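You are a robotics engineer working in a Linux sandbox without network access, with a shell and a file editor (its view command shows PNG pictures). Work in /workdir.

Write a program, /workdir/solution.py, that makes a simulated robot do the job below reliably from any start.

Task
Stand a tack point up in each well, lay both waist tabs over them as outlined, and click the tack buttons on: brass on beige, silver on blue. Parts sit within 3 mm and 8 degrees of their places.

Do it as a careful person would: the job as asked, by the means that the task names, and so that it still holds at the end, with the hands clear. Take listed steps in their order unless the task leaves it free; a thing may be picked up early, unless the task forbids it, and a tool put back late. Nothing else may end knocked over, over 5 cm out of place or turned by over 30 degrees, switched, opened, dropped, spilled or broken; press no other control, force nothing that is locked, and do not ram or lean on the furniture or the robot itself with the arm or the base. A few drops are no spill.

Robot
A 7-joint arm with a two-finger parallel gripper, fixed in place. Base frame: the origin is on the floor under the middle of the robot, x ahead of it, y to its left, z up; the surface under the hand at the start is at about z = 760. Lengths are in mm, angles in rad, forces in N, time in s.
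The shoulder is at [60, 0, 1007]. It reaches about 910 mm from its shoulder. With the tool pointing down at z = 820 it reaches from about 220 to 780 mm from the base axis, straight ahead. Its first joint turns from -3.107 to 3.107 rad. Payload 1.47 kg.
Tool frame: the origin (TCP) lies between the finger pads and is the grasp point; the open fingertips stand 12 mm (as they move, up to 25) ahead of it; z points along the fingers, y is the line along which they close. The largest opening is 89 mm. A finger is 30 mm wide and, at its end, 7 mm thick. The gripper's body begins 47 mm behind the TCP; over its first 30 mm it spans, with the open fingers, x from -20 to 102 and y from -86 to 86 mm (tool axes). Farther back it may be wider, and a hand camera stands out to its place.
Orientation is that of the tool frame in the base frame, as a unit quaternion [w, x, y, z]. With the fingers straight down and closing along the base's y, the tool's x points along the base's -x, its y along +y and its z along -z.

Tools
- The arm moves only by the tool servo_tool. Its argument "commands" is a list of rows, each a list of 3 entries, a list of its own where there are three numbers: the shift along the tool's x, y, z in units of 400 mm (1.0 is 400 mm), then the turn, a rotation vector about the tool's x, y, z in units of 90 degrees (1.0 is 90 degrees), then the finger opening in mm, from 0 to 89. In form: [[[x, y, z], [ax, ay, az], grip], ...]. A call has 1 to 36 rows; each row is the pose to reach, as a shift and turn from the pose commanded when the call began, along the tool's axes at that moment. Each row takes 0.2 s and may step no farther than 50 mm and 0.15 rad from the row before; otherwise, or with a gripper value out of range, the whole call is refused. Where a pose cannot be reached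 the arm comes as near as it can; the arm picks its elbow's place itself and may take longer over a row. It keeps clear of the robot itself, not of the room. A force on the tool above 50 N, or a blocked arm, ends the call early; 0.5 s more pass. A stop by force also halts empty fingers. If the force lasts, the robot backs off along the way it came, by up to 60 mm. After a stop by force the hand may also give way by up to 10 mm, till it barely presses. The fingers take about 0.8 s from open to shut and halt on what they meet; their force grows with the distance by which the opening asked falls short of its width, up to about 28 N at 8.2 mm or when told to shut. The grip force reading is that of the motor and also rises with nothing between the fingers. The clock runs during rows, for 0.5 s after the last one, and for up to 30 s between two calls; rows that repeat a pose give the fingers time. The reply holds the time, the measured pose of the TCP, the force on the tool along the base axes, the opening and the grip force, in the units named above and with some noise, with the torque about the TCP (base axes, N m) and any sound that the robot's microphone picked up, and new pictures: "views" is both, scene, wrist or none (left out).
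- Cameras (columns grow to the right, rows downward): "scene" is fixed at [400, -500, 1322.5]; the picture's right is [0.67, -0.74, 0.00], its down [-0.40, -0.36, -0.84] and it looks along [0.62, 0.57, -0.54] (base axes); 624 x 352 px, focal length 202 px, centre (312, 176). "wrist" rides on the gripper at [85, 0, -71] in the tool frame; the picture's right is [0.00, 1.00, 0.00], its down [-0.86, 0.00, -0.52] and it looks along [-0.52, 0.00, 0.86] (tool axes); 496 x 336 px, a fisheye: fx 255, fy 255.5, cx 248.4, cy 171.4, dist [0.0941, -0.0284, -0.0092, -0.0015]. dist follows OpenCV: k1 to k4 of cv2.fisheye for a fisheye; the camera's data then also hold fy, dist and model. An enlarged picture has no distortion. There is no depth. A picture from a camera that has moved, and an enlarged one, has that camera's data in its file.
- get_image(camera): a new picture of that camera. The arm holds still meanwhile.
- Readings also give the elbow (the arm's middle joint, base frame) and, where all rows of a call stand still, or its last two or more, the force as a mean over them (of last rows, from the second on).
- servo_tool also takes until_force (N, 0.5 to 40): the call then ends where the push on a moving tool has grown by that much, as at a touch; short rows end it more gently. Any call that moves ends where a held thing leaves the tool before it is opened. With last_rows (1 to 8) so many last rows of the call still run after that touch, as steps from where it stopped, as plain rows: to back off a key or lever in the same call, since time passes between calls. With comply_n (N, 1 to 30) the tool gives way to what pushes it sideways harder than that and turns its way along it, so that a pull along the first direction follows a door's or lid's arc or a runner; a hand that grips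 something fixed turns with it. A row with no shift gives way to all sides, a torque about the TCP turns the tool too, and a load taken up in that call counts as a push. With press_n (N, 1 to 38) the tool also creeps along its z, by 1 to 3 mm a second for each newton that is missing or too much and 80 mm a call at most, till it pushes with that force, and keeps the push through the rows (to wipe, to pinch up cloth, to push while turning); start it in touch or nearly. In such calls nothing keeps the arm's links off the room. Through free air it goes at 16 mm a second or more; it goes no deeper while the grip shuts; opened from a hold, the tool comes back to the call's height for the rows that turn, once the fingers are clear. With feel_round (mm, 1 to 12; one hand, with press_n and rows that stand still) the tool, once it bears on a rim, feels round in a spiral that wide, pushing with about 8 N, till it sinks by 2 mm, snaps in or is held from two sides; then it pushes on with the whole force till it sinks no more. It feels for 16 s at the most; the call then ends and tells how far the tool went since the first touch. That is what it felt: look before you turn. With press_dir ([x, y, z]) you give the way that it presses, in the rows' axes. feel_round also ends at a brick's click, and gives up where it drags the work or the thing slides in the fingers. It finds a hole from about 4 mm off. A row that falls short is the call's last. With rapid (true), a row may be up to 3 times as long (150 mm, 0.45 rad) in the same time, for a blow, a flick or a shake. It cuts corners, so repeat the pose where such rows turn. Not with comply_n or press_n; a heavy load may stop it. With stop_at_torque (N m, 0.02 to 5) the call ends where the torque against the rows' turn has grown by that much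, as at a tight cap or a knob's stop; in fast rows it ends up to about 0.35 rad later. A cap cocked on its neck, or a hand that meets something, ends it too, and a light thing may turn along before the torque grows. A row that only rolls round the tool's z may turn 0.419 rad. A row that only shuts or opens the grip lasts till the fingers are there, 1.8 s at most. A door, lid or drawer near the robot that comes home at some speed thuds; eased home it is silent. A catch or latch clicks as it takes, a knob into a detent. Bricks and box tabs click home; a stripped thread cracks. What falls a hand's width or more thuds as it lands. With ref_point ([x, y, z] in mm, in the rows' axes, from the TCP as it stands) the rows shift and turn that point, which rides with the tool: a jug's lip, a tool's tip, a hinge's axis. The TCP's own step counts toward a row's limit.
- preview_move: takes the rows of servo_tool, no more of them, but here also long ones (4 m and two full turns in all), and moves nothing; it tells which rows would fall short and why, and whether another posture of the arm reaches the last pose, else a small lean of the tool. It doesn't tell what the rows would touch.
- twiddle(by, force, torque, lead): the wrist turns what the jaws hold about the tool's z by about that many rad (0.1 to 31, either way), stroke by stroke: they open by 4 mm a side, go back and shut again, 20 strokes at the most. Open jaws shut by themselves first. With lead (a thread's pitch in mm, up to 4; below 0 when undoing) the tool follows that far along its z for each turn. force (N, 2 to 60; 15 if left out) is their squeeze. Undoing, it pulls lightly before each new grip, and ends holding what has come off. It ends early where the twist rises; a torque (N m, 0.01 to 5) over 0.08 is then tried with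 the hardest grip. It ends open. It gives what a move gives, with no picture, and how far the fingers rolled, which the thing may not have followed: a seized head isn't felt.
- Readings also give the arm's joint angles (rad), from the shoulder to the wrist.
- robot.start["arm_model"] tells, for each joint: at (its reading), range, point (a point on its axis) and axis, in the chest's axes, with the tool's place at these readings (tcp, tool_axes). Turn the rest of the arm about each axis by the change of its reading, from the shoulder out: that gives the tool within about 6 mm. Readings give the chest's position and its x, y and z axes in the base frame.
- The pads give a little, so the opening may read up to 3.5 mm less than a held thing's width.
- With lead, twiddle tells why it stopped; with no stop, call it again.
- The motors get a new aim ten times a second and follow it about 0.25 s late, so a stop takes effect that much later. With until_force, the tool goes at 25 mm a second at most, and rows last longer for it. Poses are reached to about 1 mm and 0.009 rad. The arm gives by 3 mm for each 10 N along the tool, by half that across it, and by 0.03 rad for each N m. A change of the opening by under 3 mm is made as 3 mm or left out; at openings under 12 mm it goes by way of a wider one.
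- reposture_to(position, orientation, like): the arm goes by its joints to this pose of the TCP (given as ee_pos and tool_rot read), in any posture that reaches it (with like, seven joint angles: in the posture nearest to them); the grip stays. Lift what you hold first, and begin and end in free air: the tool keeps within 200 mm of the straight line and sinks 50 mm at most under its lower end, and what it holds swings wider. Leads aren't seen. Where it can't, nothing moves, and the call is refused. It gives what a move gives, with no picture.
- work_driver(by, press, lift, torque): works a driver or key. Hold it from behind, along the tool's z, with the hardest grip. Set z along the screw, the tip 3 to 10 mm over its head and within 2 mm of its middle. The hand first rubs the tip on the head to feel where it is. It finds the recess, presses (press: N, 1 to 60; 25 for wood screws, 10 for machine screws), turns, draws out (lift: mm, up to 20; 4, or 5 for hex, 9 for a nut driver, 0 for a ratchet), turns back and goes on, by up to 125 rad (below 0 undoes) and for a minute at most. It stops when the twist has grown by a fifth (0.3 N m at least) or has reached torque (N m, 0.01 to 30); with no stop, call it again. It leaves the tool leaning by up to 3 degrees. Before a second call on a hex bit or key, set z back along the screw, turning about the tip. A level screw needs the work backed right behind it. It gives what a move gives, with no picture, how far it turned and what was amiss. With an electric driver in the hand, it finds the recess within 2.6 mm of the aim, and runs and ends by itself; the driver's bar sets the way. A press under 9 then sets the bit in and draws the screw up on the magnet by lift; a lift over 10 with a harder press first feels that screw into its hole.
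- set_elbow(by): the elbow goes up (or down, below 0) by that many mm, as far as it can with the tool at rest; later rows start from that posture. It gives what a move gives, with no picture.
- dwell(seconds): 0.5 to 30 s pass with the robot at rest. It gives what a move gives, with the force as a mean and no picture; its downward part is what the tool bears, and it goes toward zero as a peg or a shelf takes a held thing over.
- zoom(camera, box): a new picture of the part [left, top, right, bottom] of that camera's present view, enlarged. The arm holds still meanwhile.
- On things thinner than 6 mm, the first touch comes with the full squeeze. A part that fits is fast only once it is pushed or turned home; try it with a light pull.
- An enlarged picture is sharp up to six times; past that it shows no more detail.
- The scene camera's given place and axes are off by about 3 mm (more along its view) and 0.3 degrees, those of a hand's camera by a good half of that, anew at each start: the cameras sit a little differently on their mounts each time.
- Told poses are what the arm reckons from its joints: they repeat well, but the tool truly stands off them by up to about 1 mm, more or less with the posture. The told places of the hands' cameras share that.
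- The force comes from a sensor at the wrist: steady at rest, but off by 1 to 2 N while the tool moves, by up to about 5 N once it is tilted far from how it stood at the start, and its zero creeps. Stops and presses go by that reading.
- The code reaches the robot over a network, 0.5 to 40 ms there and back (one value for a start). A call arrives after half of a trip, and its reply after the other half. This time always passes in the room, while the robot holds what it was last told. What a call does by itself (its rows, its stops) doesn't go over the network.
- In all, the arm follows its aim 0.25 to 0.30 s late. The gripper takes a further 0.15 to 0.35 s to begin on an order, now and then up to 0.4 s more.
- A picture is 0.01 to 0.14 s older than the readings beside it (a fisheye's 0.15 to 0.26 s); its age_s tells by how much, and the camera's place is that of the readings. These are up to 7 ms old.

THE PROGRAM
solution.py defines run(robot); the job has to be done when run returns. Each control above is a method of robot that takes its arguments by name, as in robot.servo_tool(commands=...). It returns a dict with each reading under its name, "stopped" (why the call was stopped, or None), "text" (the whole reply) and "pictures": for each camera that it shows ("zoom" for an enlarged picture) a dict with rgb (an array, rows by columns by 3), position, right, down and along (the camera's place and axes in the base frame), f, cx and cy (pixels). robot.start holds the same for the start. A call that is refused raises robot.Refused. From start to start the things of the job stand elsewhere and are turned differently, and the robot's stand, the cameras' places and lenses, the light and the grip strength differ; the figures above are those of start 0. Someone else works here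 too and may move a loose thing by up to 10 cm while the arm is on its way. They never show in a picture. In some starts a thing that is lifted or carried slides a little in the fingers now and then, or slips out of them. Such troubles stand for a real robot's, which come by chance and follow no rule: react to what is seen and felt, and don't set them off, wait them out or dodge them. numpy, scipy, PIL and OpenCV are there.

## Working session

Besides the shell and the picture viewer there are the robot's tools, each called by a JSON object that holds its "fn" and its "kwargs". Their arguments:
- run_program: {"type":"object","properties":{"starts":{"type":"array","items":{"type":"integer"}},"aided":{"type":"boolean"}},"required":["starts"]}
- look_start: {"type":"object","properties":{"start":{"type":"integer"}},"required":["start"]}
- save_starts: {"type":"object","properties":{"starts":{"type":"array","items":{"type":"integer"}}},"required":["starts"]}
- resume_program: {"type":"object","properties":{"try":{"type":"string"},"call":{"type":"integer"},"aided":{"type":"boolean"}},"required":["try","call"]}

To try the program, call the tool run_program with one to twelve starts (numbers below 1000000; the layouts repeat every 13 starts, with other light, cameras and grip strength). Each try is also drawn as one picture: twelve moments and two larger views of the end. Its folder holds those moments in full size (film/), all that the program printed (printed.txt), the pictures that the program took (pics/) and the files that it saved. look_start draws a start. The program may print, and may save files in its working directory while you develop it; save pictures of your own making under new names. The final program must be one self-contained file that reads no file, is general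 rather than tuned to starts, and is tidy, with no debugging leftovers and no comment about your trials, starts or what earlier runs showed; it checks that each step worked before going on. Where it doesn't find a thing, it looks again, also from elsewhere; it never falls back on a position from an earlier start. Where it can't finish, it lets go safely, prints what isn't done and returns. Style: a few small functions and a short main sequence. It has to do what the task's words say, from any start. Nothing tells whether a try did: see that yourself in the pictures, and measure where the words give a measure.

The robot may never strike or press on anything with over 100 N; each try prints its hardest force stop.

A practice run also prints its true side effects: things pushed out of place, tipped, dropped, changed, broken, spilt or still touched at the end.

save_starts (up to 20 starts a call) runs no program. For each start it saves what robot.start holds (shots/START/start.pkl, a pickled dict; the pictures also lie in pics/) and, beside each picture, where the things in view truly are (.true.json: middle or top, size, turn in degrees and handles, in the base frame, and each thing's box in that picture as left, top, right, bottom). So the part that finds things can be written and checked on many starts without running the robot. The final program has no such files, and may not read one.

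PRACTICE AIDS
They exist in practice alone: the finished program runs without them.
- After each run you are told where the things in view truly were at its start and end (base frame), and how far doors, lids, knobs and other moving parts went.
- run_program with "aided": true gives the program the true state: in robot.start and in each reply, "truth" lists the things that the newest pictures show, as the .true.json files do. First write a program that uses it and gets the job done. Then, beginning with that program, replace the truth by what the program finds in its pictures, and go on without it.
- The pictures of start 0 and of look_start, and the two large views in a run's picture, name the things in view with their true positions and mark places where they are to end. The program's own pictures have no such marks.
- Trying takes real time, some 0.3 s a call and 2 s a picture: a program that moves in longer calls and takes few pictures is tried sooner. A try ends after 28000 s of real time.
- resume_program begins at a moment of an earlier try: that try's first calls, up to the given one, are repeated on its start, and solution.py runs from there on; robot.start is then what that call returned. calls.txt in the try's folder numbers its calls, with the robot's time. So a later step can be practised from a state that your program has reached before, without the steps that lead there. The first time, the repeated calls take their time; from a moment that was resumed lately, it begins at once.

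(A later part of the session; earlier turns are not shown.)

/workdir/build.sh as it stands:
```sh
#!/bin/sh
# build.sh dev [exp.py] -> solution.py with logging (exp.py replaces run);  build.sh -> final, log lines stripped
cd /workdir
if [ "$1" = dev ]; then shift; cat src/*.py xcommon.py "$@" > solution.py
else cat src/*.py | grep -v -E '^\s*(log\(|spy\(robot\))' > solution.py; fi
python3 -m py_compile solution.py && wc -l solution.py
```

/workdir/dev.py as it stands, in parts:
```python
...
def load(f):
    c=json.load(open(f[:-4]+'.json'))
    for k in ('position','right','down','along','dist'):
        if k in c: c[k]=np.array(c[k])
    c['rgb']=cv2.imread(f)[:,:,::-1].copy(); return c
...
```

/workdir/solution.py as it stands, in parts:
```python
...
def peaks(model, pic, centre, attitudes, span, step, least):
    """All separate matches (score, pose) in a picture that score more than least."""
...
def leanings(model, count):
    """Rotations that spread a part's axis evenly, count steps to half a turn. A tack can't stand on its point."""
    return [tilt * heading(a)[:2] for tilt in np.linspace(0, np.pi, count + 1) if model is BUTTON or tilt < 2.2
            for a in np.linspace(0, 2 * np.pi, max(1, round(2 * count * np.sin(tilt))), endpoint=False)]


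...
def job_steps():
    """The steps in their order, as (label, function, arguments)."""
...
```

```bash
cd /workdir && sed -n 930,1380p solution.py
```

```text
def near_jig(bench, p, R):
    """The first place on the way from p to the jig's near side that is clear of the furniture and in easy reach."""
    way = np.linspace(p, bench.jig[:3] + 90 * heading(bearing(SHOULDER - bench.jig[:3])), 50)
    way[:, 2] = max(p[2], swing_level(R))
    return next((q for q in way if bench.distance(q) < 150 and reachable(q, R, 10)), way[-1])


def approach(bench, p, R):
    """Comes to the pose from above. The hand swings only near the jig, and feels its way from there."""
    arm, over = bench.arm, carried(p, R)
    return arm.travel(near_jig(bench, over, R), R) and arm.move(over, R, until_force=8) and arm.move(p, until_force=6)


def withdraw(bench):
    """Goes up, and back toward the jig."""
    arm = bench.arm
    arm.rise(carried(*arm.aim)[2], step=15)
    arm.move(near_jig(bench, *arm.aim))


def lower(arm, p, force, beyond=3.0):
    """Goes slowly down to p, and on beyond it, till something is touched. Tells how far above p the tool stays."""
    arm.move(p - beyond * UP, step=1.0, until_force=force)
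    return arm.p[2] - p[2]


def thread(arm, aims, catch, play, force):
    """Lowers to the first aim. Where the held thing stays on an edge, catch higher, it takes the aim that
    fits the level of that touch, and tries by play to each side. Tells how far above the aim the tool stays."""
    p = aims[0]
    for side in ((0, 0), (0, 0), (1, 0), (-1, 0), (0, 1), (0, -1), (0, 0)):
        above = p + play * arm.aim[1][:, :2] @ side + (catch + 6) * UP
        arm.rise(above[2], step=5)
        if not arm.move(above, until_force=6) or lower(arm, np.r_[above[:2], p[2]], force) < 0.65 * catch:
            break
        p = min(aims, key=lambda aim: abs(aim[2] + catch - arm.p[2]))
    return arm.p[2] - p[2]


def holding(bench):
    """Whether the fingers are as far apart as the thing that they took is wide."""
    return bench.hold is not None and -2.5 < bench.arm.reply["opening"] - bench.hold.width < 2


def seize(bench, p, R, width, middle, axes, squeeze):
    """Goes down round a thing with this middle and these axes, and shuts the fingers unless something is in the way."""
    arm = bench.arm
    if arm.move(p + 12 * unit(UP - R[2, 1] * R[:, 1]), R, until_force=6) and lower(arm, p, 3, 0) < 2.6:
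        if not arm.arrived:
            arm.move(arm.p + 0.7 * UP)
        bench.hold = Hold(width, (middle - arm.p) @ arm.R, arm.R.T @ axes, (arm.p, arm.R))
        arm.move(grip=squeeze)
        if not holding(bench):
            arm.move(grip=opening_for(width))


def let_go(bench):
    bench.arm.move(grip=opening_for(bench.hold.width) + 2, hold=4)
    bench.hold = None
    withdraw(bench)


def put_back(bench):
    """Lays the held thing where it came from."""
    arm, (p, R) = bench.arm, bench.hold.origin
    withdraw(bench)
    if holding(bench):
        approach(bench, p + 15 * UP, R)
        lower(arm, np.r_[arm.p[:2], p[2]], 3)
    let_go(bench)


def deliver(bench, kind, placed):
    """Lets go of a part that got into its place. Any other goes back, and is noted there."""
    p, R = bench.hold.origin
    if not placed and holding(bench):
        bench.sightings.append((1.0, kind, p + R @ bench.hold.middle))
    (let_go if placed else put_back)(bench)


def refind(arm, model, pose, span):
    """A part's match and pose in a close picture, given its level and lean."""
    pics = [arm.look(pose[:3], 16 + span)]
    guesses = [search(model, pics, pose[:3], [pose[3:]], reach, 0.3)[0][1] for reach in (1.5, span)]
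    return best_of(model, pics, [refine(model, guess, pics, (0.7, 0.4, 0.4), free=[0, 1])[1] for guess in guesses])


def pick(bench, part, grasp):
    """Takes a part up, after a last close look at it. Tells whether it is in the fingers."""
    arm, bench.hold = bench.arm, None
    arm.move(grip=opening_for(grasp.width))
    if approach(bench, grasp.p + 28 * unit(UP - grasp.R[2, 1] * grasp.R[:, 1]), grasp.R):
        score, pose = refind(arm, part.kind.model, part.pose, 6)
        if score > 0.4:
            p = grasp.p + pose[:3] - part.pose[:3]
            seize(bench, p, grasp.R, grasp.width, pose[:3], turn([pose[3], pose[4], 0]), squeeze=0)
    withdraw(bench)
    return holding(bench)


def set_down(bench, part, grasp, spot, clutter):
    """Puts the held part on the spot, as near to upright as the hand can pitch."""
    hand, middle = hand_points(grasp.width), spot + part.kind.model.rise(grasp.left) * UP
    attitudes = [attitude(yaw, grasp.release) for yaw in np.arange(36) * np.pi / 18]
    poses = [(middle - R @ bench.hold.middle, R) for R in attitudes]
    poses.sort(key=lambda f: crowding(bench, clutter, f[0] + hand @ f[1].T, spot) + 0.2 * np.abs(f[1] - grasp.R).sum())
    for p, R in islice((pose for pose in poses if reachable(*pose)), 0, 18, 3):
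        if approach(bench, p + 15 * UP, R) and lower(bench.arm, p, 2.5) < 8 or not holding(bench):
            return let_go(bench)
        withdraw(bench)
    put_back(bench)


def fetch(bench, kind, part=None):
    """Ends with a part of this kind upright in the fingers. One that lies tilted is first stood up near the jig."""
    for _ in range(20):
        part = part if part and part.kind is kind else find_part(bench, kind)
        place, grasp = part.pose[:3], choose_grasp(bench, part)
        spot, clutter = (None, None) if grasp.final else free_spot(bench)
        if pick(bench, part, grasp):
            if grasp.final:
                return
            set_down(bench, part, grasp, spot, clutter)
            part = examine(bench, spot + 7 * UP)
        else:
            bench.misses.append((place, grasp.R))
            part = examine(bench, place)
            if part and len(bench.missed_at(place)) % 3 == 0:
                bench.sightings.append((0.6, part.kind, part.pose[:3]))
                part = None
    raise Unfinished(f"a {kind.name} could not be taken up")

# ---------------------------------------------------------------- tacks

def hover(bench, x, y, yaws):
    """Brings the hand over a place on the jig, with one of these headings to it. Tells whether it got there."""
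    point = bench.at(x, y)
    R = min((attitude(bench.jig[3] + yaw) for yaw in yaws), key=lambda R: abs(roll(point, R)))
    return bench.arm.travel(carried(point, R), leaned(carried(point, R), R))


def over_jig(bench, x, y):
    """Brings the hand over a well, and makes sure that the jig is still there."""
    doubt = True
    for _ in range(5):
        if hover(bench, x, y, (np.pi / 2, -np.pi / 2)) and (not doubt or jig_stayed(bench)):
            return
        doubt = jig_moved(bench)
    raise Unfinished("the hand could not be brought over the jig")


def upright_near(arm, model, point, radius, least, axis=UP):
    """The middle of an upright part within that radius of the point and on its level, or None."""
    score, pose = refind(arm, model, np.r_[point, np.cross(UP, axis)[:2]], radius + 2)
    return pose[:3] if score > least and np.linalg.norm(pose[:3] - point) < radius else None


def seen_in_hand(bench, model, least):
    """Where the held part's middle may be in the tool's axes: as deep as it was taken, or slid down the pads.
    Empty unless it shows in line with the fingers."""
    arm, middle = bench.arm, bench.hold.middle
    seen = upright_near(arm, model, arm.p + arm.R @ middle, 5, least, -arm.R[:, 2])
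    if seen is None:
        return []
    eye, seen = (np.array([arm.seen["position"], seen]) - arm.p) @ arm.R
    slid = eye + (seen - eye) * (middle[0] - eye[0]) / (seen[0] - eye[0])
    return [seen, slid] if slid[2] > seen[2] + 1 else [seen]


def aim_for(arm, model, middle, seat):
    """Where the TCP goes so that a part held with this middle comes to stand with its middle at the seat."""
    half = model.height / 2 * UP
    return seat - half - arm.aim[1] @ (middle + half)


def tack_seat(bench, x, y):
    return bench.at(x, y, TACK.height / 2 - WELL_DEPTH)


def tack_stands(bench, x, y):
    """Whether a close look shows a tack upright in this well."""
    middle = upright_near(bench.arm, TACK, tack_seat(bench, x, y), 1.8, 0.65)
    if middle is None:
        return False
    slight = [lean for lean in leanings(TACK, 21) if np.linalg.norm(lean) < 0.35]
    _, pose = search(TACK, [bench.arm.seen], middle, slight, 2, 0.3)[0]
    return tilt_of(refine(TACK, pose, [bench.arm.seen], (0.7, 0.4, 0.4), free=[0, 1, 3, 4])[1]) < 0.19


def put_tack(bench, x, y):
    """Lets the held tack down into this well. Tells whether it got down."""
    arm, (along, _, depth) = bench.arm, bench.hold.middle
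    middles = (along > 8 and seen_in_hand(bench, HELD_TACK, 0.6)) or [(along, bench.between_pads, depth)]
    bench.between_pads = middles[0][1]
    aims = [aim_for(arm, TACK, middle, tack_seat(bench, x, y)) for middle in middles]
    return thread(arm, aims, WELL_DEPTH, play=0.9, force=3) < WELL_DEPTH + 3


def stand_tack(bench, x, y, disturbed=False):
    """Sees to it that a tack stands in this well."""
    for attempt in range(8):
        over_jig(bench, x, y)
        if tack_stands(bench, x, y):
            return
        seat = tack_seat(bench, x, y)
        part = examine(bench, seat) if attempt or disturbed else None
        if part and part.kind is COPPER and tilt_of(part.pose) < 0.12 and np.linalg.norm(part.pose[:3] - seat) < 1.6:
            return
        fetch(bench, COPPER, part)
        over_jig(bench, x, y)
        deliver(bench, COPPER, holding(bench) and put_tack(bench, x, y))
    raise Unfinished("a tack would not stand in its well")


# ---------------------------------------------------------------- tabs

def turned_from(pose, most, count):
    """Attitudes like that of a flat thing's pose, with its heading changed by up to most either way."""
    return [pose[3:] + [yaw, 0, 0] for yaw in np.linspace(-most, most, count)]


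def tab_grasp(pose, x, flip):
    """The tool's pose to take a tab by its edges at x along it, and its width between the pads.
    The hand leans only a little to the side, so that the lower finger gets down to its edge."""
    axes = Flat.axes(pose)
    lean = np.arcsin(axes[2, 1])
    askew = lean - np.clip(lean, -0.1, 0.1)
    R = axes @ turn([-askew, 0, 0]) @ attitude(flip)
    depth = (TAB_HEIGHT + TAB_WIDTH * abs(np.sin(askew))) / 2 + 1.0
    p = pose[:3] + axes @ [x, 0, -TAB_HEIGHT / 2] + (depth - fingertips(TAB_WIDTH)) * R[:, 2]
    return p, R, TAB_WIDTH * np.cos(askew) + TAB_HEIGHT * abs(np.sin(askew))


def choose_tab_grasp(bench, pose, home):
    """Where along the tab and which way round to take it: near its middle, clear of tacks and of failed grasps."""
    flip = min((0, np.pi), key=lambda f: max(abs(roll(at[:3], attitude(at[3] + f))) for at in (pose, home, bench.jig)))

    def cost(x):
        p, R, _ = tab_grasp(pose, x, flip)
        points = p + hand_points(TAB_WIDTH) @ R.T
        repeats = sum(np.exp(-np.sum((p - place) ** 2) / 15 ** 2) for place, _ in bench.misses)
        return np.clip((bench.level(points) - points[:, 2]).max(), 3, 8) + 0.04 * abs(x + 3.5) + 3 * repeats

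    return min(np.arange(-58.5, 42, 5), key=cost), flip


def take_tab(bench, pose, home):
    """Takes up the tab that lies at about this pose; if it has to be put back, it goes to home.
    Tells whether it is in the fingers."""
    arm, bench.hold = bench.arm, None
    x, flip = choose_tab_grasp(bench, pose, home)
    p, R, width = tab_grasp(pose, x, flip)
    arm.move(grip=opening_for(TAB_WIDTH) + 2)
    if approach(bench, p - 45 * R[:, 2], R):
        pic = arm.look(TAB.at(pose), 10)
        score, pose = search(TAB, [pic], pose[:3], turned_from(pose, 0.04, 5), 7, 0.6)[0]
        _, pose = refine(TAB, pose, [pic], (1.5, 1, 0.6), free=[0, 1, 3])
        if score > 0.5:
            seize(bench, *tab_grasp(pose, x, flip), pose[:3], Flat.axes(pose), width - 8.5)
    withdraw(bench)
    if holding(bench):
        bench.hold = bench.hold._replace(origin=tab_grasp(home, x, flip)[:2])
    else:
        bench.misses.append((p, R))
    return holding(bench)


def refit_tab(arm, hold):
    """The hold on the tab as the camera sees it now."""
    axes = arm.R @ hold.axes
    pose = np.r_[arm.p + arm.R @ hold.middle, bearing(axes[:, 0]), np.cross(UP, axes[:, 2])[:2]]
    pic = arm.look(TAB.at(pose), 8)
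    found = search(TAB, [pic], pose[:3], turned_from(pose, 0.01, 3), 4, 0.5, np.arange(-4.0, 3))
    fits = [refine(TAB, guess, [pic], (1.5, 1, 0.6, 0.6))[1] for _, guess in found[:2]]
    score, pose = best_of(TAB, [pic], fits + [refine(TAB, pose, [pic], (4, 3, 2, 1.5, 1, 0.6))[1]])
    seen = hold._replace(middle=(pose[:3] - arm.p) @ arm.R, axes=arm.R.T @ Flat.axes(pose))
    return seen if score > 0.5 else hold


def row_of_tacks(bench, y):
    """The middles of this row's tacks, if all the loose ones stand in line, or None. For the others, their seats."""
    seats = np.array([tack_seat(bench, x, y) for x in WELLS])
    loose = [(x, y) not in bench.clicked for x in WELLS]
    tacks = [upright_near(bench.arm, TACK, seat, 4, 0.57) for seat in seats[loose]]
    if any(tack is None for tack in tacks):
        return None
    if len(tacks) < len(WELLS):
        return seats + (np.mean(tacks - seats[loose], axis=0) if tacks else 0)
    offsets = tacks - seats
    return tacks if np.linalg.norm(offsets - offsets.mean(0), axis=1).max() < 1.5 else None


def put_tab(bench, y):
    """Threads the held tab onto this row's tacks, if they stand and it isn't held askew. Tells whether it got down."""
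    arm = bench.arm
    hover(bench, 0, -y, [0 if bench.hold.axes[0, 0] < 0 else np.pi])
    tacks = row_of_tacks(bench, y)
    if not holding(bench) or tacks is None:
        return False
    hold, axes = refit_tab(arm, bench.hold), turn(bearing(tacks[-1] - tacks[0]) * UP)
    middle = np.r_[(np.mean(tacks, axis=0) - np.mean(WELLS) * axes[:, 0])[:2], bench.jig[2] + TAB_HEIGHT]
    level = axes @ hold.axes.T
    R = leaned(carried(middle - level @ hold.middle, level), level)
    p = middle - R @ hold.middle
    down = (abs(level[2, 1]) < 0.1 and approach(bench, p + 35 * UP, R)
            and thread(arm, [p], TACK.height - WELL_DEPTH, play=1.5, force=4) < 8)
    if down:
        arm.move(arm.p - UP)  # with the fingertips on the jig, the tab has least far to fall
    return down


def tab_lies(bench, name):
    """Whether a tab covers the outline of this row: its inside differs from the jig's top beside it."""
    y = ROWS[name]
    pairs = [(bench.at(x, y + 9 * side, TAB_HEIGHT), bench.at(x, y + 27 * side))
             for x, side in product((-68, -36, -28, 4, 12, 20, 28, 58), (-1, 1))]
    pic = bench.arm.look([beside for _, beside in pairs], 10)
    contrast = np.median([tone_at(pic, inside, 2) - tone_at(pic, beside, 2) for inside, beside in pairs], axis=0)
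    return np.linalg.norm(contrast) > 0.36


def point_through(bench, name, x, radius):
    """Where the tack in this well stands out of the tab, at the tab's top, or None."""
    arm, up = bench.arm, POINT.height / 2 * UP
    middle = upright_near(arm, POINT, bench.at(x, ROWS[name], TAB_HEIGHT) + up, radius, 0.5)
    return middle - up if middle is not None and tab_shows(arm.seen, name, middle - up) else None


def lay_tab(bench, name):
    """Lays the tab over the tacks of its row, till they show through it. Those with a button on go with the tab."""
    loose = [x for x in WELLS if (x, ROWS[name]) not in bench.clicked]
    for _ in range(12):
        pose = find_tab(bench, name, len(WELLS) - len(loose))
        if name not in bench.homes or (np.linalg.norm(pose[4:]) < 0.06 and bench.gap(pose[:3]) > 20):
            bench.homes[name] = np.r_[pose[:4], 0, 0]
        if not take_tab(bench, pose, bench.homes[name]):
            continue
        if put_tab(bench, ROWS[name]):
            let_go(bench)
            if tab_lies(bench, name) and all(point_through(bench, name, x, 3) is not None for x in loose):
                return
        elif holding(bench):
            put_back(bench)
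            for x in loose:
                stand_tack(bench, x, ROWS[name], disturbed=True)
    raise Unfinished(f"the {name} tab would not go over its tacks")


# ---------------------------------------------------------------- buttons

def button_seat(bench, name, x):
    """The middle of a button that is home."""
    return bench.at(x, ROWS[name], TAB_HEIGHT + BUTTON.height / 2)


def put_button(bench, name, x, least):
    """Lets the held button down onto the tack in this well, if both show upright. Tells whether it got down."""
    arm, point = bench.arm, point_through(bench, name, x, 5)
    middles = seen_in_hand(bench, BUTTON, least) if point is not None and tab_lies(bench, name) else []
    aims = [aim_for(arm, BUTTON, middle, point + BUTTON.height / 2 * UP) for middle in middles]
    return bool(aims) and thread(arm, aims, POINT.height, play=1.8, force=6) < 5.5


def press_home(bench, seat):
    """Presses on a button's cap with the shut fingers, harder and harder, till it clicks. Tells whether it is home."""
    arm, heard = bench.arm, bench.arm.clicks
    p = seat + BUTTON.height / 2 * UP - fingertips(0) * arm.aim[1][:, 2]
    arm.move(grip=0)
    if arm.move(p + 8 * UP, until_force=6) and abs(lower(arm, p, 3)) < 3:
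        for force in (15, 22, 30, 38, 38):
            if arm.clicks == heard:
                arm.move(hold=12, press_n=force, comply_n=3)
    home = arm.clicks > heard or -2.5 < arm.p[2] - p[2] < -0.2
    arm.move(arm.p + 40 * UP, step=4)
    withdraw(bench)
    return home


def look_at_well(bench, name, x, thorough):
    """What a well of a laid tab shows, as (state, part): a button "on" its tack, a "ready" tack, perhaps with a
    stray part beside it, or a tab or tack that is "amiss"."""
    well = (x, ROWS[name])
    over_jig(bench, *well)
    seat = button_seat(bench, name, x)
    middle = upright_near(bench.arm, BUTTON, seat + UP / 2, 2.8, 0.6)
    if middle is not None:
        return "on", Part(None, np.r_[middle, 0, 0])
    if not tab_lies(bench, name):
        return "amiss", None
    if point_through(bench, name, x, 5) is not None:
        return "ready", examine(bench, seat) if thorough else None
    part = examine(bench, seat)
    off = np.linalg.norm(part.pose[:3] - seat) if part and part.kind.model is BUTTON else np.inf
    if off < (10 if well in bench.clicked else 3):
        over_jig(bench, *well)
        return "on", part
    return "ready" if off < 20 else "amiss", part


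def click_button(bench, kind, name, x):
    """Sees to it that a button is clicked onto the tack in this well. A tab that has left its place is laid again."""
    arm, well = bench.arm, (x, ROWS[name])
    for attempt in range(10):
        state, part = look_at_well(bench, name, x, thorough=attempt > 0)
        if state == "amiss":
            lay_tab(bench, name)
            continue
        clicked = bench.clicked.pop(well, None) == arm.pops
        if state == "ready":
            fetch(bench, kind, part)
            over_jig(bench, *well)
            deliver(bench, kind, holding(bench) and put_button(bench, name, x, 0.66 - 0.06 * attempt))
        elif clicked or press_home(bench, np.r_[part.pose[:2], button_seat(bench, name, x)[2]]):
            bench.clicked[well] = arm.pops
            return
    raise Unfinished(f"a {kind.name} would not click on")


# ---------------------------------------------------------------- the job

def job_steps():
    """The steps in their order, as (label, function, arguments)."""
    tacks = [(f"tack {n + 1} of the {name} row", stand_tack, (x, y))
             for name, y in ROWS.items() for n, x in enumerate(WELLS)]
    tabs = [(f"the {name} tab", lay_tab, (name,)) for name in ROWS]
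    buttons = [(f"{kind.name} {n + 1}", click_button, (kind, name, x))
               for name, kind in (("beige", BRASS), ("blue", SILVER)) for n, x in enumerate(WELLS)]
    return tacks + tabs + buttons + [(f"the last check of {label}", *rest) for label, *rest in buttons]


def run(robot):
    bench, steps = Bench(Arm(robot)), job_steps()
    try:
        bench.jig = calibrate(bench.arm)
        while steps:
            _, step, arguments = steps[0]
            step(bench, *arguments)
            steps.pop(0)
    except (Unfinished, robot.Refused) as trouble:
        print(f"Stopped: {trouble}. Not done: {', '.join(label for label, _, _ in steps)}.")
        if bench.hold:
            put_back(bench)
    bench.arm.rise(CARRY + 100)
```

```bash
cd /workdir && for f in b_geom d_fit g_jig h_bench i_plan j_handle k_steps; do sed -i '1i\\' src/$f.py; done && ./build.sh && python3 - <<'E'
import re
L=open('/workdir/solution.py').read().split('\n')
for i,l in enumerate(L):
    if l.startswith('# -----'):
        print(i, repr(L[i-3][:30]), repr(L[i-2]), repr(L[i-1]), l[66:])
print(max(len(l) for l in L))
E
python3 - <<'E'
import sys, pickle, numpy as np
sys.path.insert(0,'/workdir')
import solution as s
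import glob
f=sorted(glob.glob('/workdir/shots/*/start.pkl'))[0]
st=pickle.load(open(f,'rb'))
pic=st['pictures']['wrist']
c=np.array([500.,200.,767.])
print(s.peaks(s.TACK,pic,c,s.leanings(s.TACK,3),30,0.7,5.0))
print(len(s.peaks(s.TACK,pic,c,s.leanings(s.TACK,3),30,0.7,0.01)))
print(s.job_steps()[0][0], len(s.job_steps()))
E
python3 -m pyflakes solution.py 2>&1 | head; cp -r src src_v7
```

```text
1380 solution.py
27 'TAB_COLOURS = {"beige": (0.22,' '' ''  geometry
72 '    return eye + (points - eye' '' ''  edge models
161 '                [(0, 3.4), (0,' '' ''  fitting models to pictures
293 '    return weights.sum() / max' '' ''  telling parts in pictures
387 '    return None' '' ''  the arm and its camera
527 '    return dict(pic, position=' '' ''  the jig
594 '    return level if level is n' '' ''  finding things on the table
770 '    return None if score < lea' '' ''  choosing how to take a part
925 '    return clutter.points[np.u' '' ''  handling
1069 '    raise Unfinished(f"a {kind' '' ''  tacks
1151 '    raise Unfinished("a tack w' '' ''  tabs
1285 '    raise Unfinished(f"the {na' '' ''  buttons
1355 '    raise Unfinished(f"a {kind' '' ''  the job
120
[]
13
tack 1 of the beige row 20
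python3.13: No module named pyflakes
```

{"fn": "run_program", "kwargs": {"starts": [100,101,102,103,104,105]}}

```text
start 100: the program ran to its end; ended at 1529 s after 1000 calls; force stops 0; side effects: none; picture: runs/054_start100/film.png
truly, at the start (base frame, mm): button jig middle [297.0, 510.0, 766.0], turned -45.0 degrees; beige waist tab middle [205.0, 621.0, 774.0], turned 51.0 degrees; copper tack middle [451.0, 557.0, 767.0], turned 169.0 degrees; copper tack middle [338.0, 343.0, 773.0], turned 53.0 degrees; copper tack middle [419.0, 475.0, 770.0], turned -123.0 degrees; blue waist tab middle [150.0, 667.0, 774.0], turned 51.0 degrees; copper tack middle [507.0, 327.0, 767.0], turned -44.0 degrees; copper tack middle [439.0, 256.0, 767.0], turned 21.0 degrees; brass tack button middle [192.0, 430.0, 765.0], turned -169.0 degrees; brass tack button middle [413.0, 541.0, 765.0], turned -168.0 degrees; brass tack button middle [470.0, 394.0, 771.0], turned -121.0 degrees; silver tack button middle [393.0, 225.0, 765.0], turned 146.0 degrees; silver tack button middle [353.0, 382.0, 771.0], turned 43.0 degrees; silver tack button middle [229.0, 398.0, 765.0], turned -8.0 degrees; green button board middle [420.0, 377.0, 763.0], turned -45.0 degrees; mending basket middle [795.0, 103.0, 1015.0], turned -45.0 degrees
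truly, at the end (base frame, mm): button jig middle [298.0, 510.0, 766.0], turned -45.0 degrees; beige waist tab middle [274.0, 483.0, 775.0], turned -45.0 degrees; blue waist tab middle [322.0, 531.0, 775.0], turned -45.0 degrees; brass tack button middle [265.0, 494.0, 783.0], turned 115.0 degrees; brass tack button middle [303.0, 456.0, 783.0], turned 106.0 degrees; brass tack button middle [237.0, 522.0, 783.0], turned 150.0 degrees; silver tack button middle [351.0, 504.0, 783.0], turned 90.0 degrees; silver tack button middle [284.0, 570.0, 783.0], turned -43.0 degrees; silver tack button middle [313.0, 542.0, 783.0], turned -83.0 degrees; green button board middle [420.0, 377.0, 763.0], turned -45.0 degrees; denim patch middle [350.0, 658.0, 763.0], its own corners [[297.0, 643.0, 761.0], [361.0, 614.0, 761.0], [401.0, 672.0, 761.0], [339.0, 701.0, 761.0]], 100% lying open; twill facing strip middle [456.0, 636.0, 763.0], its own corners [[357.0, 594.0, 761.0], [396.0, 552.0, 761.0], [550.0, 681.0, 766.0], [513.0, 723.0, 761.0]], 100% lying open; pencil middle [544.0, 474.0, 764.0], turned -51.0 degrees; tab rest middle [175.0, 641.0, 766.0], turned -39.0 degrees; empty bobbin middle [408.0, 741.0, 770.0], turned -45.0 degrees; black bobbin middle [443.0, 731.0, 770.0], turned -45.0 degrees
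truly, parts that move: sliders drawer slides from 0 (shut) to 110 (open) mm: 0 at the start, 0 to 0 on the way, 0 at the end; spares drawer slides from 0 (shut) to 110 (open) mm: 0 at the start, 0 to 0 on the way, 0 at the end; thimbles drawer slides from 0 (shut) to 110 (open) mm: 0 at the start, 0 to 0 on the way, 0 at the end

start 101: the program ran to its end; ended at 1327 s after 873 calls; force stops 0; side effects: none; picture: runs/054_start101/film.png
truly, at the start (base frame, mm): button jig middle [405.0, 431.0, 766.0], turned -47.0 degrees; beige waist tab middle [285.0, 496.0, 774.0], turned 45.0 degrees; copper tack middle [270.0, 372.0, 767.0], turned -171.0 degrees; blue waist tab middle [234.0, 547.0, 774.0], turned 45.0 degrees; brass tack button middle [568.0, 439.0, 765.0], turned -42.0 degrees; brass tack button middle [304.0, 390.0, 765.0], turned -129.0 degrees; silver tack button middle [372.0, 327.0, 765.0], turned 167.0 degrees; silver tack button middle [477.0, 268.0, 771.0], turned -157.0 degrees; silver tack button middle [614.0, 215.0, 765.0], turned 158.0 degrees; tab rest middle [257.0, 519.0, 766.0], turned -45.0 degrees
truly, at the end (base frame, mm): button jig middle [405.0, 431.0, 766.0], turned -47.0 degrees; beige waist tab middle [380.0, 405.0, 775.0], turned -46.0 degrees; blue waist tab middle [430.0, 451.0, 775.0], turned -47.0 degrees; brass tack button middle [408.0, 377.0, 783.0], turned -129.0 degrees; brass tack button middle [344.0, 445.0, 783.0], turned -103.0 degrees; brass tack button middle [372.0, 415.0, 783.0], turned 174.0 degrees; silver tack button middle [421.0, 462.0, 783.0], turned 150.0 degrees; silver tack button middle [394.0, 491.0, 783.0], turned 146.0 degrees; silver tack button middle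 [458.0, 422.0, 783.0], turned 72.0 degrees; denim patch middle [456.0, 552.0, 763.0], its own corners [[403.0, 537.0, 761.0], [467.0, 508.0, 761.0], [507.0, 566.0, 761.0], [445.0, 595.0, 761.0]], 100% lying open; twill facing strip middle [562.0, 530.0, 763.0], its own corners [[463.0, 488.0, 761.0], [502.0, 446.0, 761.0], [656.0, 575.0, 766.0], [619.0, 616.0, 761.0]], 100% lying open; green button board middle [520.0, 259.0, 763.0], turned -45.0 degrees; pencil middle [650.0, 368.0, 764.0], turned -51.0 degrees; empty bobbin middle [514.0, 634.0, 770.0], turned -45.0 degrees; black bobbin middle [549.0, 625.0, 770.0], turned -45.0 degrees; bobbin dish middle [530.0, 630.0, 769.0], turned -45.0 degrees
truly, parts that move: sliders drawer slides from 0 (shut) to 110 (open) mm: 0 at the start, 0 to 0 on the way, 0 at the end; spares drawer slides from 0 (shut) to 110 (open) mm: 0 at the start, 0 to 0 on the way, 0 at the end; pins drawer slides from 0 (shut) to 110 (open) mm: 0 at the start, 0 to 0 on the way, 0 at the end

start 102: the program ran to its end; ended at 1852 s after 1136 calls; force stops 0; side effects: none; picture: runs/054_start102/film.png
truly, at the start (base frame, mm): button jig middle [198.0, 473.0, 766.0], turned -3.0 degrees; beige waist tab middle [53.0, 449.0, 774.0], turned 98.0 degrees; copper tack middle [315.0, 472.0, 770.0], turned -107.0 degrees; blue waist tab middle [-18.0, 438.0, 774.0], turned 98.0 degrees; copper tack middle [449.0, 333.0, 767.0], turned 59.0 degrees; copper tack middle [474.0, 563.0, 767.0], turned 18.0 degrees; copper tack middle [486.0, 401.0, 767.0], turned 5.0 degrees; brass tack button middle [318.0, 597.0, 765.0], turned -99.0 degrees; brass tack button middle [480.0, 519.0, 765.0], turned 146.0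 degrees; brass tack button middle [345.0, 362.0, 771.0], turned 153.0 degrees; silver tack button middle [364.0, 604.0, 769.0], turned 3.0 degrees; silver tack button middle [182.0, 347.0, 765.0], turned 56.0 degrees; silver tack button middle [328.0, 556.0, 769.0], turned -3.0 degrees; tab rest middle [18.0, 440.0, 766.0], turned 8.0 degrees; denim patch middle [133.0, 613.0, 763.0], its own corners [[106.0, 565.0, 761.0], [171.0, 590.0, 761.0], [158.0, 659.0, 761.0], [94.0, 635.0, 761.0]], 100% lying open; twill pocket piece middle [4.0, 646.0, 761.0], its own corners [[-62.0, 573.0, 761.0], [64.0, 578.0, 761.0], [68.0, 714.0, 761.0], [-59.0, 709.0, 761.0]], 100% lying open
truly, at the end (base frame, mm): button jig middle [198.0, 473.0, 766.0], turned -3.0 degrees; beige waist tab middle [196.0, 437.0, 775.0], turned -3.0 degrees; blue waist tab middle [201.0, 505.0, 775.0], turned -3.0 degrees; brass tack button middle [144.0, 441.0, 783.0], turned 57.0 degrees; brass tack button middle [238.0, 436.0, 783.0], turned 44.0 degrees; brass tack button middle [184.0, 439.0, 783.0], turned 70.0 degrees; silver tack button middle [242.0, 504.0, 783.0], turned -45.0 degrees; silver tack button middle [148.0, 509.0, 783.0], turned 114.0 degrees; silver tack button middle [188.0, 507.0, 783.0], turned 82.0 degrees; denim patch middle [133.0, 613.0, 763.0], its own corners [[106.0, 565.0, 761.0], [171.0, 590.0, 761.0], [158.0, 659.0, 761.0], [94.0, 635.0, 761.0]], 100% lying open; green button board middle [385.0, 451.0, 763.0], turned 0.0 degrees; twill facing strip middle [223.0, 672.0, 763.0], its own corners [[183.0, 573.0, 761.0], [240.0, 570.0, 761.0], [258.0, 770.0, 766.0], [202.0, 773.0, 761.0]], 100% lying open; pencil middle [427.0, 612.0, 764.0], turned 0.0 degrees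; tab rest middle [19.0, 439.0, 766.0], turned 8.0 degrees; empty bobbin middle [115.0, 712.0, 770.0], turned 0.0 degrees; black bobbin middle [147.0, 730.0, 770.0], turned 0.0 degrees

start 103: the program ran to its end; ended at 1391 s after 880 calls; force stops 0; side effects: none; picture: runs/054_start103/film.png
truly, at the start (base frame, mm): button jig middle [259.0, 464.0, 766.0], turned 131.0 degrees; beige waist tab middle [180.0, 595.0, 774.0], turned 29.0 degrees; copper tack middle [307.0, 557.0, 767.0], turned 127.0 degrees; copper tack middle [362.0, 237.0, 767.0], turned 23.0 degrees; copper tack middle [304.0, 315.0, 767.0], turned -57.0 degrees; blue waist tab middle [145.0, 658.0, 774.0], turned 29.0 degrees; copper tack middle [458.0, 351.0, 773.0], turned 41.0 degrees; copper tack middle [425.0, 237.0, 767.0], turned 166.0 degrees; copper tack middle [323.0, 281.0, 767.0], turned -46.0 degrees; brass tack button middle [392.0, 212.0, 765.0], turned 139.0 degrees; brass tack button middle [390.0, 349.0, 771.0], turned -37.0 degrees; brass tack button middle [505.0, 467.0, 765.0], turned 114.0 degrees; silver tack button middle [413.0, 529.0, 765.0], turned 32.0 degrees; silver tack button middle [559.0, 439.0, 768.0], turned 101.0 degrees; silver tack button middle [337.0, 346.0, 771.0], turned -91.0 degrees; green button board middle [414.0, 365.0, 763.0], turned -45.0 degrees
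truly, at the end (base frame, mm): button jig middle [259.0, 465.0, 766.0], turned 131.0 degrees; beige waist tab middle [283.0, 486.0, 775.0], turned 131.0 degrees; blue waist tab middle [232.0, 442.0, 775.0], turned 131.0 degrees; brass tack button middle [257.0, 518.0, 783.0], turned 78.0 degrees; brass tack button middle [319.0, 447.0, 783.0], turned -127.0 degrees; brass tack button middle [292.0, 477.0, 783.0], turned -16.0 degrees; silver tack button middle [268.0, 402.0, 783.0], turned -60.0 degrees; silver tack button middle [206.0, 473.0, 783.0], turned 175.0 degrees; silver tack button middle [241.0, 433.0, 783.0], turned 149.0 degrees; tab rest middle [159.0, 625.0, 766.0], turned -61.0 degrees; denim patch middle [350.0, 658.0, 763.0], its own corners [[298.0, 643.0, 761.0], [361.0, 614.0, 761.0], [401.0, 672.0, 761.0], [339.0, 700.0, 761.0]], 100% lying open; green button board middle [414.0, 365.0, 763.0], turned -45.0 degrees; twill facing strip middle [456.0, 635.0, 763.0], its own corners [[357.0, 594.0, 761.0], [396.0, 552.0, 761.0], [550.0, 680.0, 766.0], [513.0, 722.0, 761.0]], 100% lying open; twill pocket piece middle [283.0, 772.0, 761.0], its own corners [[185.0, 767.0, 761.0], [277.0, 681.0, 761.0], [376.0, 775.0, 761.0], [283.0, 862.0, 761.0]], 100% lying open; pencil middle [545.0, 474.0, 764.0], turned -51.0 degrees; bobbin dish middle [424.0, 735.0, 769.0], turned -45.0 degrees
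truly, parts that move: sliders drawer slides from 0 (shut) to 110 (open) mm: 0 at the start, 0 to 0 on the way, 0 at the end; spares drawer slides from 0 (shut) to 110 (open) mm: 0 at the start, 0 to 0 on the way, 0 at the end; thimbles drawer slides from 0 (shut) to 110 (open) mm: 0 at the start, 0 to 0 on the way, 0 at the end; pins drawer slides from 0 (shut) to 110 (open) mm: 0 at the start, 0 to 0 on the way, 0 at the end

start 104: the program ran to its end; ended at 1408 s after 924 calls; force stops 0; side effects: none; picture: runs/054_start104/film.png
truly, at the start (base frame, mm): button jig middle [365.0, 531.0, 766.0], turned -45.0 degrees; beige waist tab middle [260.0, 611.0, 774.0], turned 50.0 degrees; blue waist tab middle [205.0, 658.0, 774.0], turned 50.0 degrees; brass tack button middle [360.0, 355.0, 765.0], turned -33.0 degrees; brass tack button middle [525.0, 266.0, 765.0], turned 95.0 degrees; brass tack button middle [397.0, 288.0, 765.0], turned 72.0 degrees; silver tack button middle [276.0, 403.0, 765.0], turned -72.0 degrees; silver tack button middle [185.0, 508.0, 765.0], turned 15.0 degrees; silver tack button middle [339.0, 422.0, 765.0], turned 0.0 degrees
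truly, at the end (base frame, mm): button jig middle [365.0, 531.0, 766.0], turned -45.0 degrees; beige waist tab middle [341.0, 505.0, 775.0], turned -45.0 degrees; blue waist tab middle [390.0, 552.0, 775.0], turned -45.0 degrees; brass tack button middle [304.0, 544.0, 783.0], turned -110.0 degrees; brass tack button middle [332.0, 515.0, 783.0], turned 17.0 degrees; brass tack button middle [370.0, 477.0, 783.0], turned 27.0 degrees; silver tack button middle [419.0, 524.0, 783.0], turned -141.0 degrees; silver tack button middle [381.0, 563.0, 783.0], turned 117.0 degrees; silver tack button middle [352.0, 592.0, 783.0], turned 51.0 degrees; denim patch middle [421.0, 658.0, 763.0], its own corners [[368.0, 643.0, 761.0], [432.0, 615.0, 761.0], [471.0, 672.0, 761.0], [409.0, 701.0, 761.0]], 100% lying open; twill facing strip middle [527.0, 636.0, 763.0], its own corners [[428.0, 594.0, 761.0], [466.0, 552.0, 761.0], [621.0, 681.0, 766.0], [583.0, 723.0, 761.0]], 100% lying open; green button board middle [485.0, 365.0, 763.0], turned -45.0 degrees; pencil middle [615.0, 474.0, 764.0], turned -51.0 degrees; tab rest middle [230.0, 632.0, 766.0], turned -40.0 degrees; empty bobbin middle [478.0, 741.0, 770.0], turned -45.0 degrees; black bobbin middle [514.0, 731.0, 770.0], turned -45.0 degrees
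truly, parts that move: spares drawer slides from 0 (shut) to 110 (open) mm: 0 at the start, 0 to 0 on the way, 0 at the end

start 105: the program ran to its end; ended at 1368 s after 911 calls; force stops 0; side effects: none; picture: runs/054_start105/film.png
truly, at the start (base frame, mm): button jig middle [345.0, 491.0, 766.0], turned -47.0 degrees; beige waist tab middle [243.0, 584.0, 774.0], turned 49.0 degrees; copper tack middle [247.0, 420.0, 767.0], turned 34.0 degrees; blue waist tab middle [189.0, 631.0, 774.0], turned 49.0 degrees; copper tack middle [219.0, 442.0, 767.0], turned 69.0 degrees; copper tack middle [160.0, 435.0, 767.0], turned -172.0 degrees; brass tack button middle [515.0, 375.0, 771.0], turned 106.0 degrees; brass tack button middle [591.0, 382.0, 768.0], turned 11.0 degrees; silver tack button middle [272.0, 383.0, 765.0], turned -147.0 degrees; silver tack button middle [513.0, 274.0, 765.0], turned -128.0 degrees; silver tack button middle [330.0, 277.0, 765.0], turned -112.0 degrees; tab rest middle [213.0, 604.0, 766.0], turned -41.0 degrees; denim patch middle [386.0, 622.0, 763.0], its own corners [[333.0, 607.0, 761.0], [397.0, 579.0, 761.0], [436.0, 637.0, 761.0], [374.0, 665.0, 761.0]], 100% lying open
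truly, at the end (base frame, mm): button jig middle [346.0, 491.0, 766.0], turned -47.0 degrees; beige waist tab middle [321.0, 465.0, 775.0], turned -47.0 degrees; blue waist tab middle [371.0, 511.0, 775.0], turned -47.0 degrees; brass tack button middle [285.0, 505.0, 783.0], turned -23.0 degrees; brass tack button middle [312.0, 476.0, 783.0], turned 111.0 degrees; brass tack button middle [349.0, 437.0, 783.0], turned 95.0 degrees; silver tack button middle [399.0, 483.0, 783.0], turned 136.0 degrees; silver tack button middle [362.0, 523.0, 783.0], turned 145.0 degrees; silver tack button middle [335.0, 551.0, 783.0], turned -143.0 degrees; denim patch middle [386.0, 622.0, 763.0], its own corners [[333.0, 607.0, 761.0], [397.0, 579.0, 761.0], [436.0, 637.0, 761.0], [374.0, 665.0, 761.0]], 100% lying open; twill facing strip middle [492.0, 600.0, 763.0], its own corners [[393.0, 559.0, 761.0], [431.0, 516.0, 761.0], [586.0, 645.0, 766.0], [548.0, 687.0, 761.0]], 100% lying open; green button board middle [450.0, 330.0, 763.0], turned -45.0 degrees; pencil middle [565.0, 428.0, 764.0], turned -49.0 degrees; tab rest middle [213.0, 604.0, 766.0], turned -41.0 degrees; empty bobbin middle [443.0, 705.0, 770.0], turned -45.0 degrees; black bobbin middle [479.0, 695.0, 770.0], turned -45.0 degrees
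truly, parts that move: sliders drawer slides from 0 (shut) to 110 (open) mm: 0 at the start, 0 to 0 on the way, 0 at the end; spares drawer slides from 0 (shut) to 110 (open) mm: 0 at the start, 0 to 0 on the way, 0 at the end; thimbles drawer slides from 0 (shut) to 110 (open) mm: 0 at the start, 0 to 0 on the way, 0 at the end
```

```bash
cd /workdir && cat check.py && for s in 100 101 102 103 104 105; do echo "== $s"; ls runs/054_start$s | tr '\n' ' '; echo; cat runs/054_start$s/printed.txt | head -5; done; head -5 runs/054_start100/calls.txt | cut -c1-250
```

```text
# check.py "<end truth line>" ... : distance of tabs and buttons from their places on the jig
import re,sys,numpy as np
for line in sys.stdin:
    T=[(n.strip(),np.array(c.split(','),float),float(a)) for n,c,a in re.findall(r'([a-z ]+) middle \[([^\]]+)\], turned (-?[\d.]+)',line)]
    if not T: continue
    _,J,a=next(t for t in T if 'jig' in t[0]); c,s=np.cos(np.radians(a)),np.sin(np.radians(a)); out=[]
    for n,p,b in T:
        l=(p-J)[:2]@[[c,-s],[s,c]]
        if 'waist' in n: out.append('%s %.1f %.1f'%(n[:4],l[0]-1.5,l[1]-(34 if 'blue' in n else -34)))
        if 'tack button' in n: out.append('%.1f'%min(np.hypot(l[0]-x,l[1]-(34 if 'silver' in n else -34)) for x in (-52,-12,42)))
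    print(' | '.join(out))
== 100
calls.txt film film.png pics printed.txt solution.py 
== 101
calls.txt film film.png pics printed.txt solution.py 
== 102
calls.txt film film.png pics printed.txt solution.py 
== 103
calls.txt film film.png pics printed.txt solution.py 
== 104
calls.txt film film.png pics printed.txt solution.py 
== 105
calls.txt film film.png pics printed.txt solution.py 
1 1.2 s servo_tool
2 4.6 s reposture_to
3 6.1 s dwell
4 6.2 s get_image
5 9.4 s reposture_to
```

View /workdir/runs/054_start102/film.png

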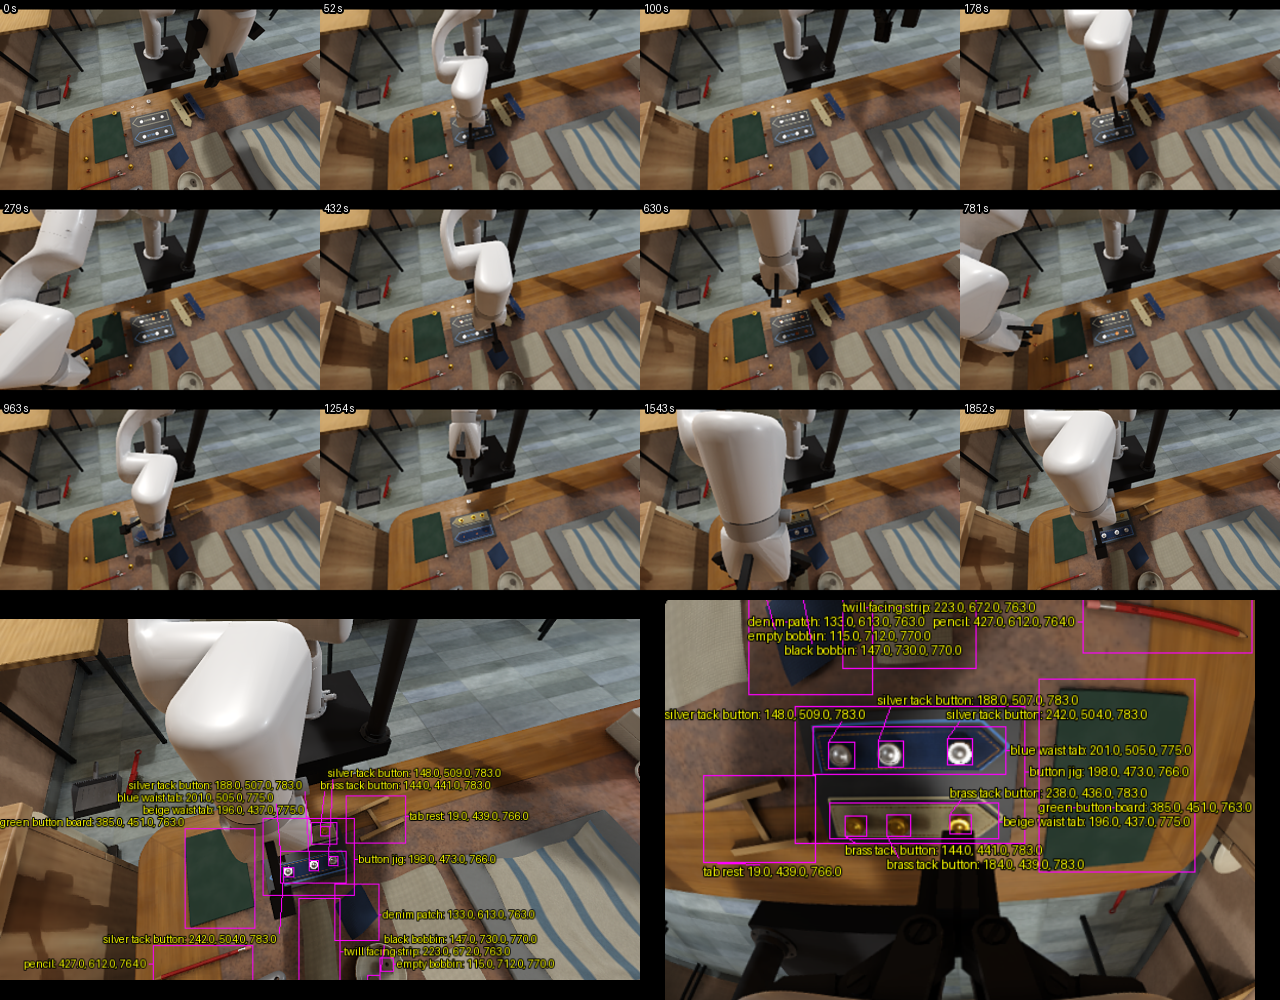

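```bash
cd /workdir && python3 check.py <<'E'
button jig middle [298.0, 510.0, 766.0], turned -45.0 degrees; beige waist tab middle [274.0, 483.0, 775.0], turned -45.0 degrees; blue waist tab middle [322.0, 531.0, 775.0], turned -45.0 degrees; brass tack button middle [265.0, 494.0, 783.0], turned 115.0 degrees; brass tack button middle [303.0, 456.0, 783.0], turned 106.0 degrees; brass tack button middle [237.0, 522.0, 783.0], turned 150.0 degrees; silver tack button middle [351.0, 504.0, 783.0], turned 90.0 degrees; silver tack button middle [284.0, 570.0, 783.0], turned -43.0 degrees; silver tack button middle [313.0, 542.0, 783.0], turned -83.0 degrees;
button jig middle [405.0, 431.0, 766.0], turned -47.0 degrees; beige waist tab middle [380.0, 405.0, 775.0], turned -46.0 degrees; blue waist tab middle [430.0, 451.0, 775.0], turned -47.0 degrees; brass tack button middle [408.0, 377.0, 783.0], turned -129.0 degrees; brass tack button middle [344.0, 445.0, 783.0], turned -103.0 degrees; brass tack button middle [372.0, 415.0, 783.0], turned 174.0 degrees; silver tack button middle [421.0, 462.0, 783.0], turned 150.0 degrees; silver tack button middle [394.0, 491.0, 783.0], turned 146.0 degrees; silver tack button middle [458.0, 422.0, 783.0], turned 72.0 degrees;
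button jig middle [198.0, 473.0, 766.0], turned -3.0 degrees; beige waist tab middle [196.0, 437.0, 775.0], turned -3.0 degrees; blue waist tab middle [201.0, 505.0, 775.0], turned -3.0 degrees; brass tack button middle [144.0, 441.0, 783.0], turned 57.0 degrees; brass tack button middle [238.0, 436.0, 783.0], turned 44.0 degrees; brass tack button middle [184.0, 439.0, 783.0], turned 70.0 degrees; silver tack button middle [242.0, 504.0, 783.0], turned -45.0 degrees; silver tack button middle [148.0, 509.0, 783.0], turned 114.0 degrees; silver tack button middle [188.0, 507.0, 783.0], turned 82.0 degrees;
button jig middle [259.0, 465.0, 766.0], turned 131.0 degrees; beige waist tab middle [283.0, 486.0, 775.0], turned 131.0 degrees; blue waist tab middle [232.0, 442.0, 775.0], turned 131.0 degrees; brass tack button middle [257.0, 518.0, 783.0], turned 78.0 degrees; brass tack button middle [319.0, 447.0, 783.0], turned -127.0 degrees; brass tack button middle [292.0, 477.0, 783.0], turned -16.0 degrees; silver tack button middle [268.0, 402.0, 783.0], turned -60.0 degrees; silver tack button middle [206.0, 473.0, 783.0], turned 175.0 degrees; silver tack button middle [241.0, 433.0, 783.0], turned 149.0 degrees;
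button jig middle [365.0, 531.0, 766.0], turned -45.0 degrees; beige waist tab middle [341.0, 505.0, 775.0], turned -45.0 degrees; blue waist tab middle [390.0, 552.0, 775.0], turned -45.0 degrees; brass tack button middle [304.0, 544.0, 783.0], turned -110.0 degrees; brass tack button middle [332.0, 515.0, 783.0], turned 17.0 degrees; brass tack button middle [370.0, 477.0, 783.0], turned 27.0 degrees; silver tack button middle [419.0, 524.0, 783.0], turned -141.0 degrees; silver tack button middle [381.0, 563.0, 783.0], turned 117.0 degrees; silver tack button middle [352.0, 592.0, 783.0], turned 51.0 degrees;
button jig middle [346.0, 491.0, 766.0], turned -47.0 degrees; beige waist tab middle [321.0, 465.0, 775.0], turned -47.0 degrees; blue waist tab middle [371.0, 511.0, 775.0], turned -47.0 degrees; brass tack button middle [285.0, 505.0, 783.0], turned -23.0 degrees; brass tack button middle [312.0, 476.0, 783.0], turned 111.0 degrees; brass tack button middle [349.0, 437.0, 783.0], turned 95.0 degrees; silver tack button middle [399.0, 483.0, 783.0], turned 136.0 degrees; silver tack button middle [362.0, 523.0, 783.0], turned 145.0 degrees; silver tack button middle [335.0, 551.0, 783.0], turned -143.0 degrees;
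E
for s in 100 101 102 103 104 105; do echo "== $s $(grep -c . runs/054_start$s/calls.txt) $(grep -ci -E 'snap|click' runs/054_start$s/calls.txt) $(grep -ci thud runs/054_start$s/calls.txt)"; done; awk '{$1="";$2="";$3="";print}' runs/054_start102/calls.txt | sort | uniq -c | sort -rn | head
```

```text
beig 0.6 -2.1 | blue 0.6 -2.2 | 0.6 | 0.7 | 0.8 | 0.8 | 1.5 | 0.8
beig 0.5 -2.0 | blue 0.9 -2.1 | 0.8 | 1.1 | 1.6 | 1.2 | 1.3 | 1.6
beig -1.6 -2.1 | blue -0.2 -1.9 | 0.8 | 0.9 | 0.7 | 0.8 | 0.7 | 0.6
beig -1.4 2.1 | blue -1.1 1.5 | 1.0 | 1.1 | 1.4 | 1.5 | 1.4 | 0.7
beig -0.1 -1.4 | blue 1.3 -1.5 | 0.3 | 0.6 | 0.7 | 1.4 | 0.7 | 0.3
beig 0.5 -2.0 | blue 0.9 -2.1 | 1.1 | 1.1 | 0.8 | 0.7 | 0.7 | 1.3
== 100 978 0 0
== 101 873 0 0
== 102 1129 0 0
== 103 880 0 0
== 104 924 0 0
== 105 911 0 0
    374    servo_tool
    338    zoom
    206    reposture_to
    206    dwell
      5    get_image
```

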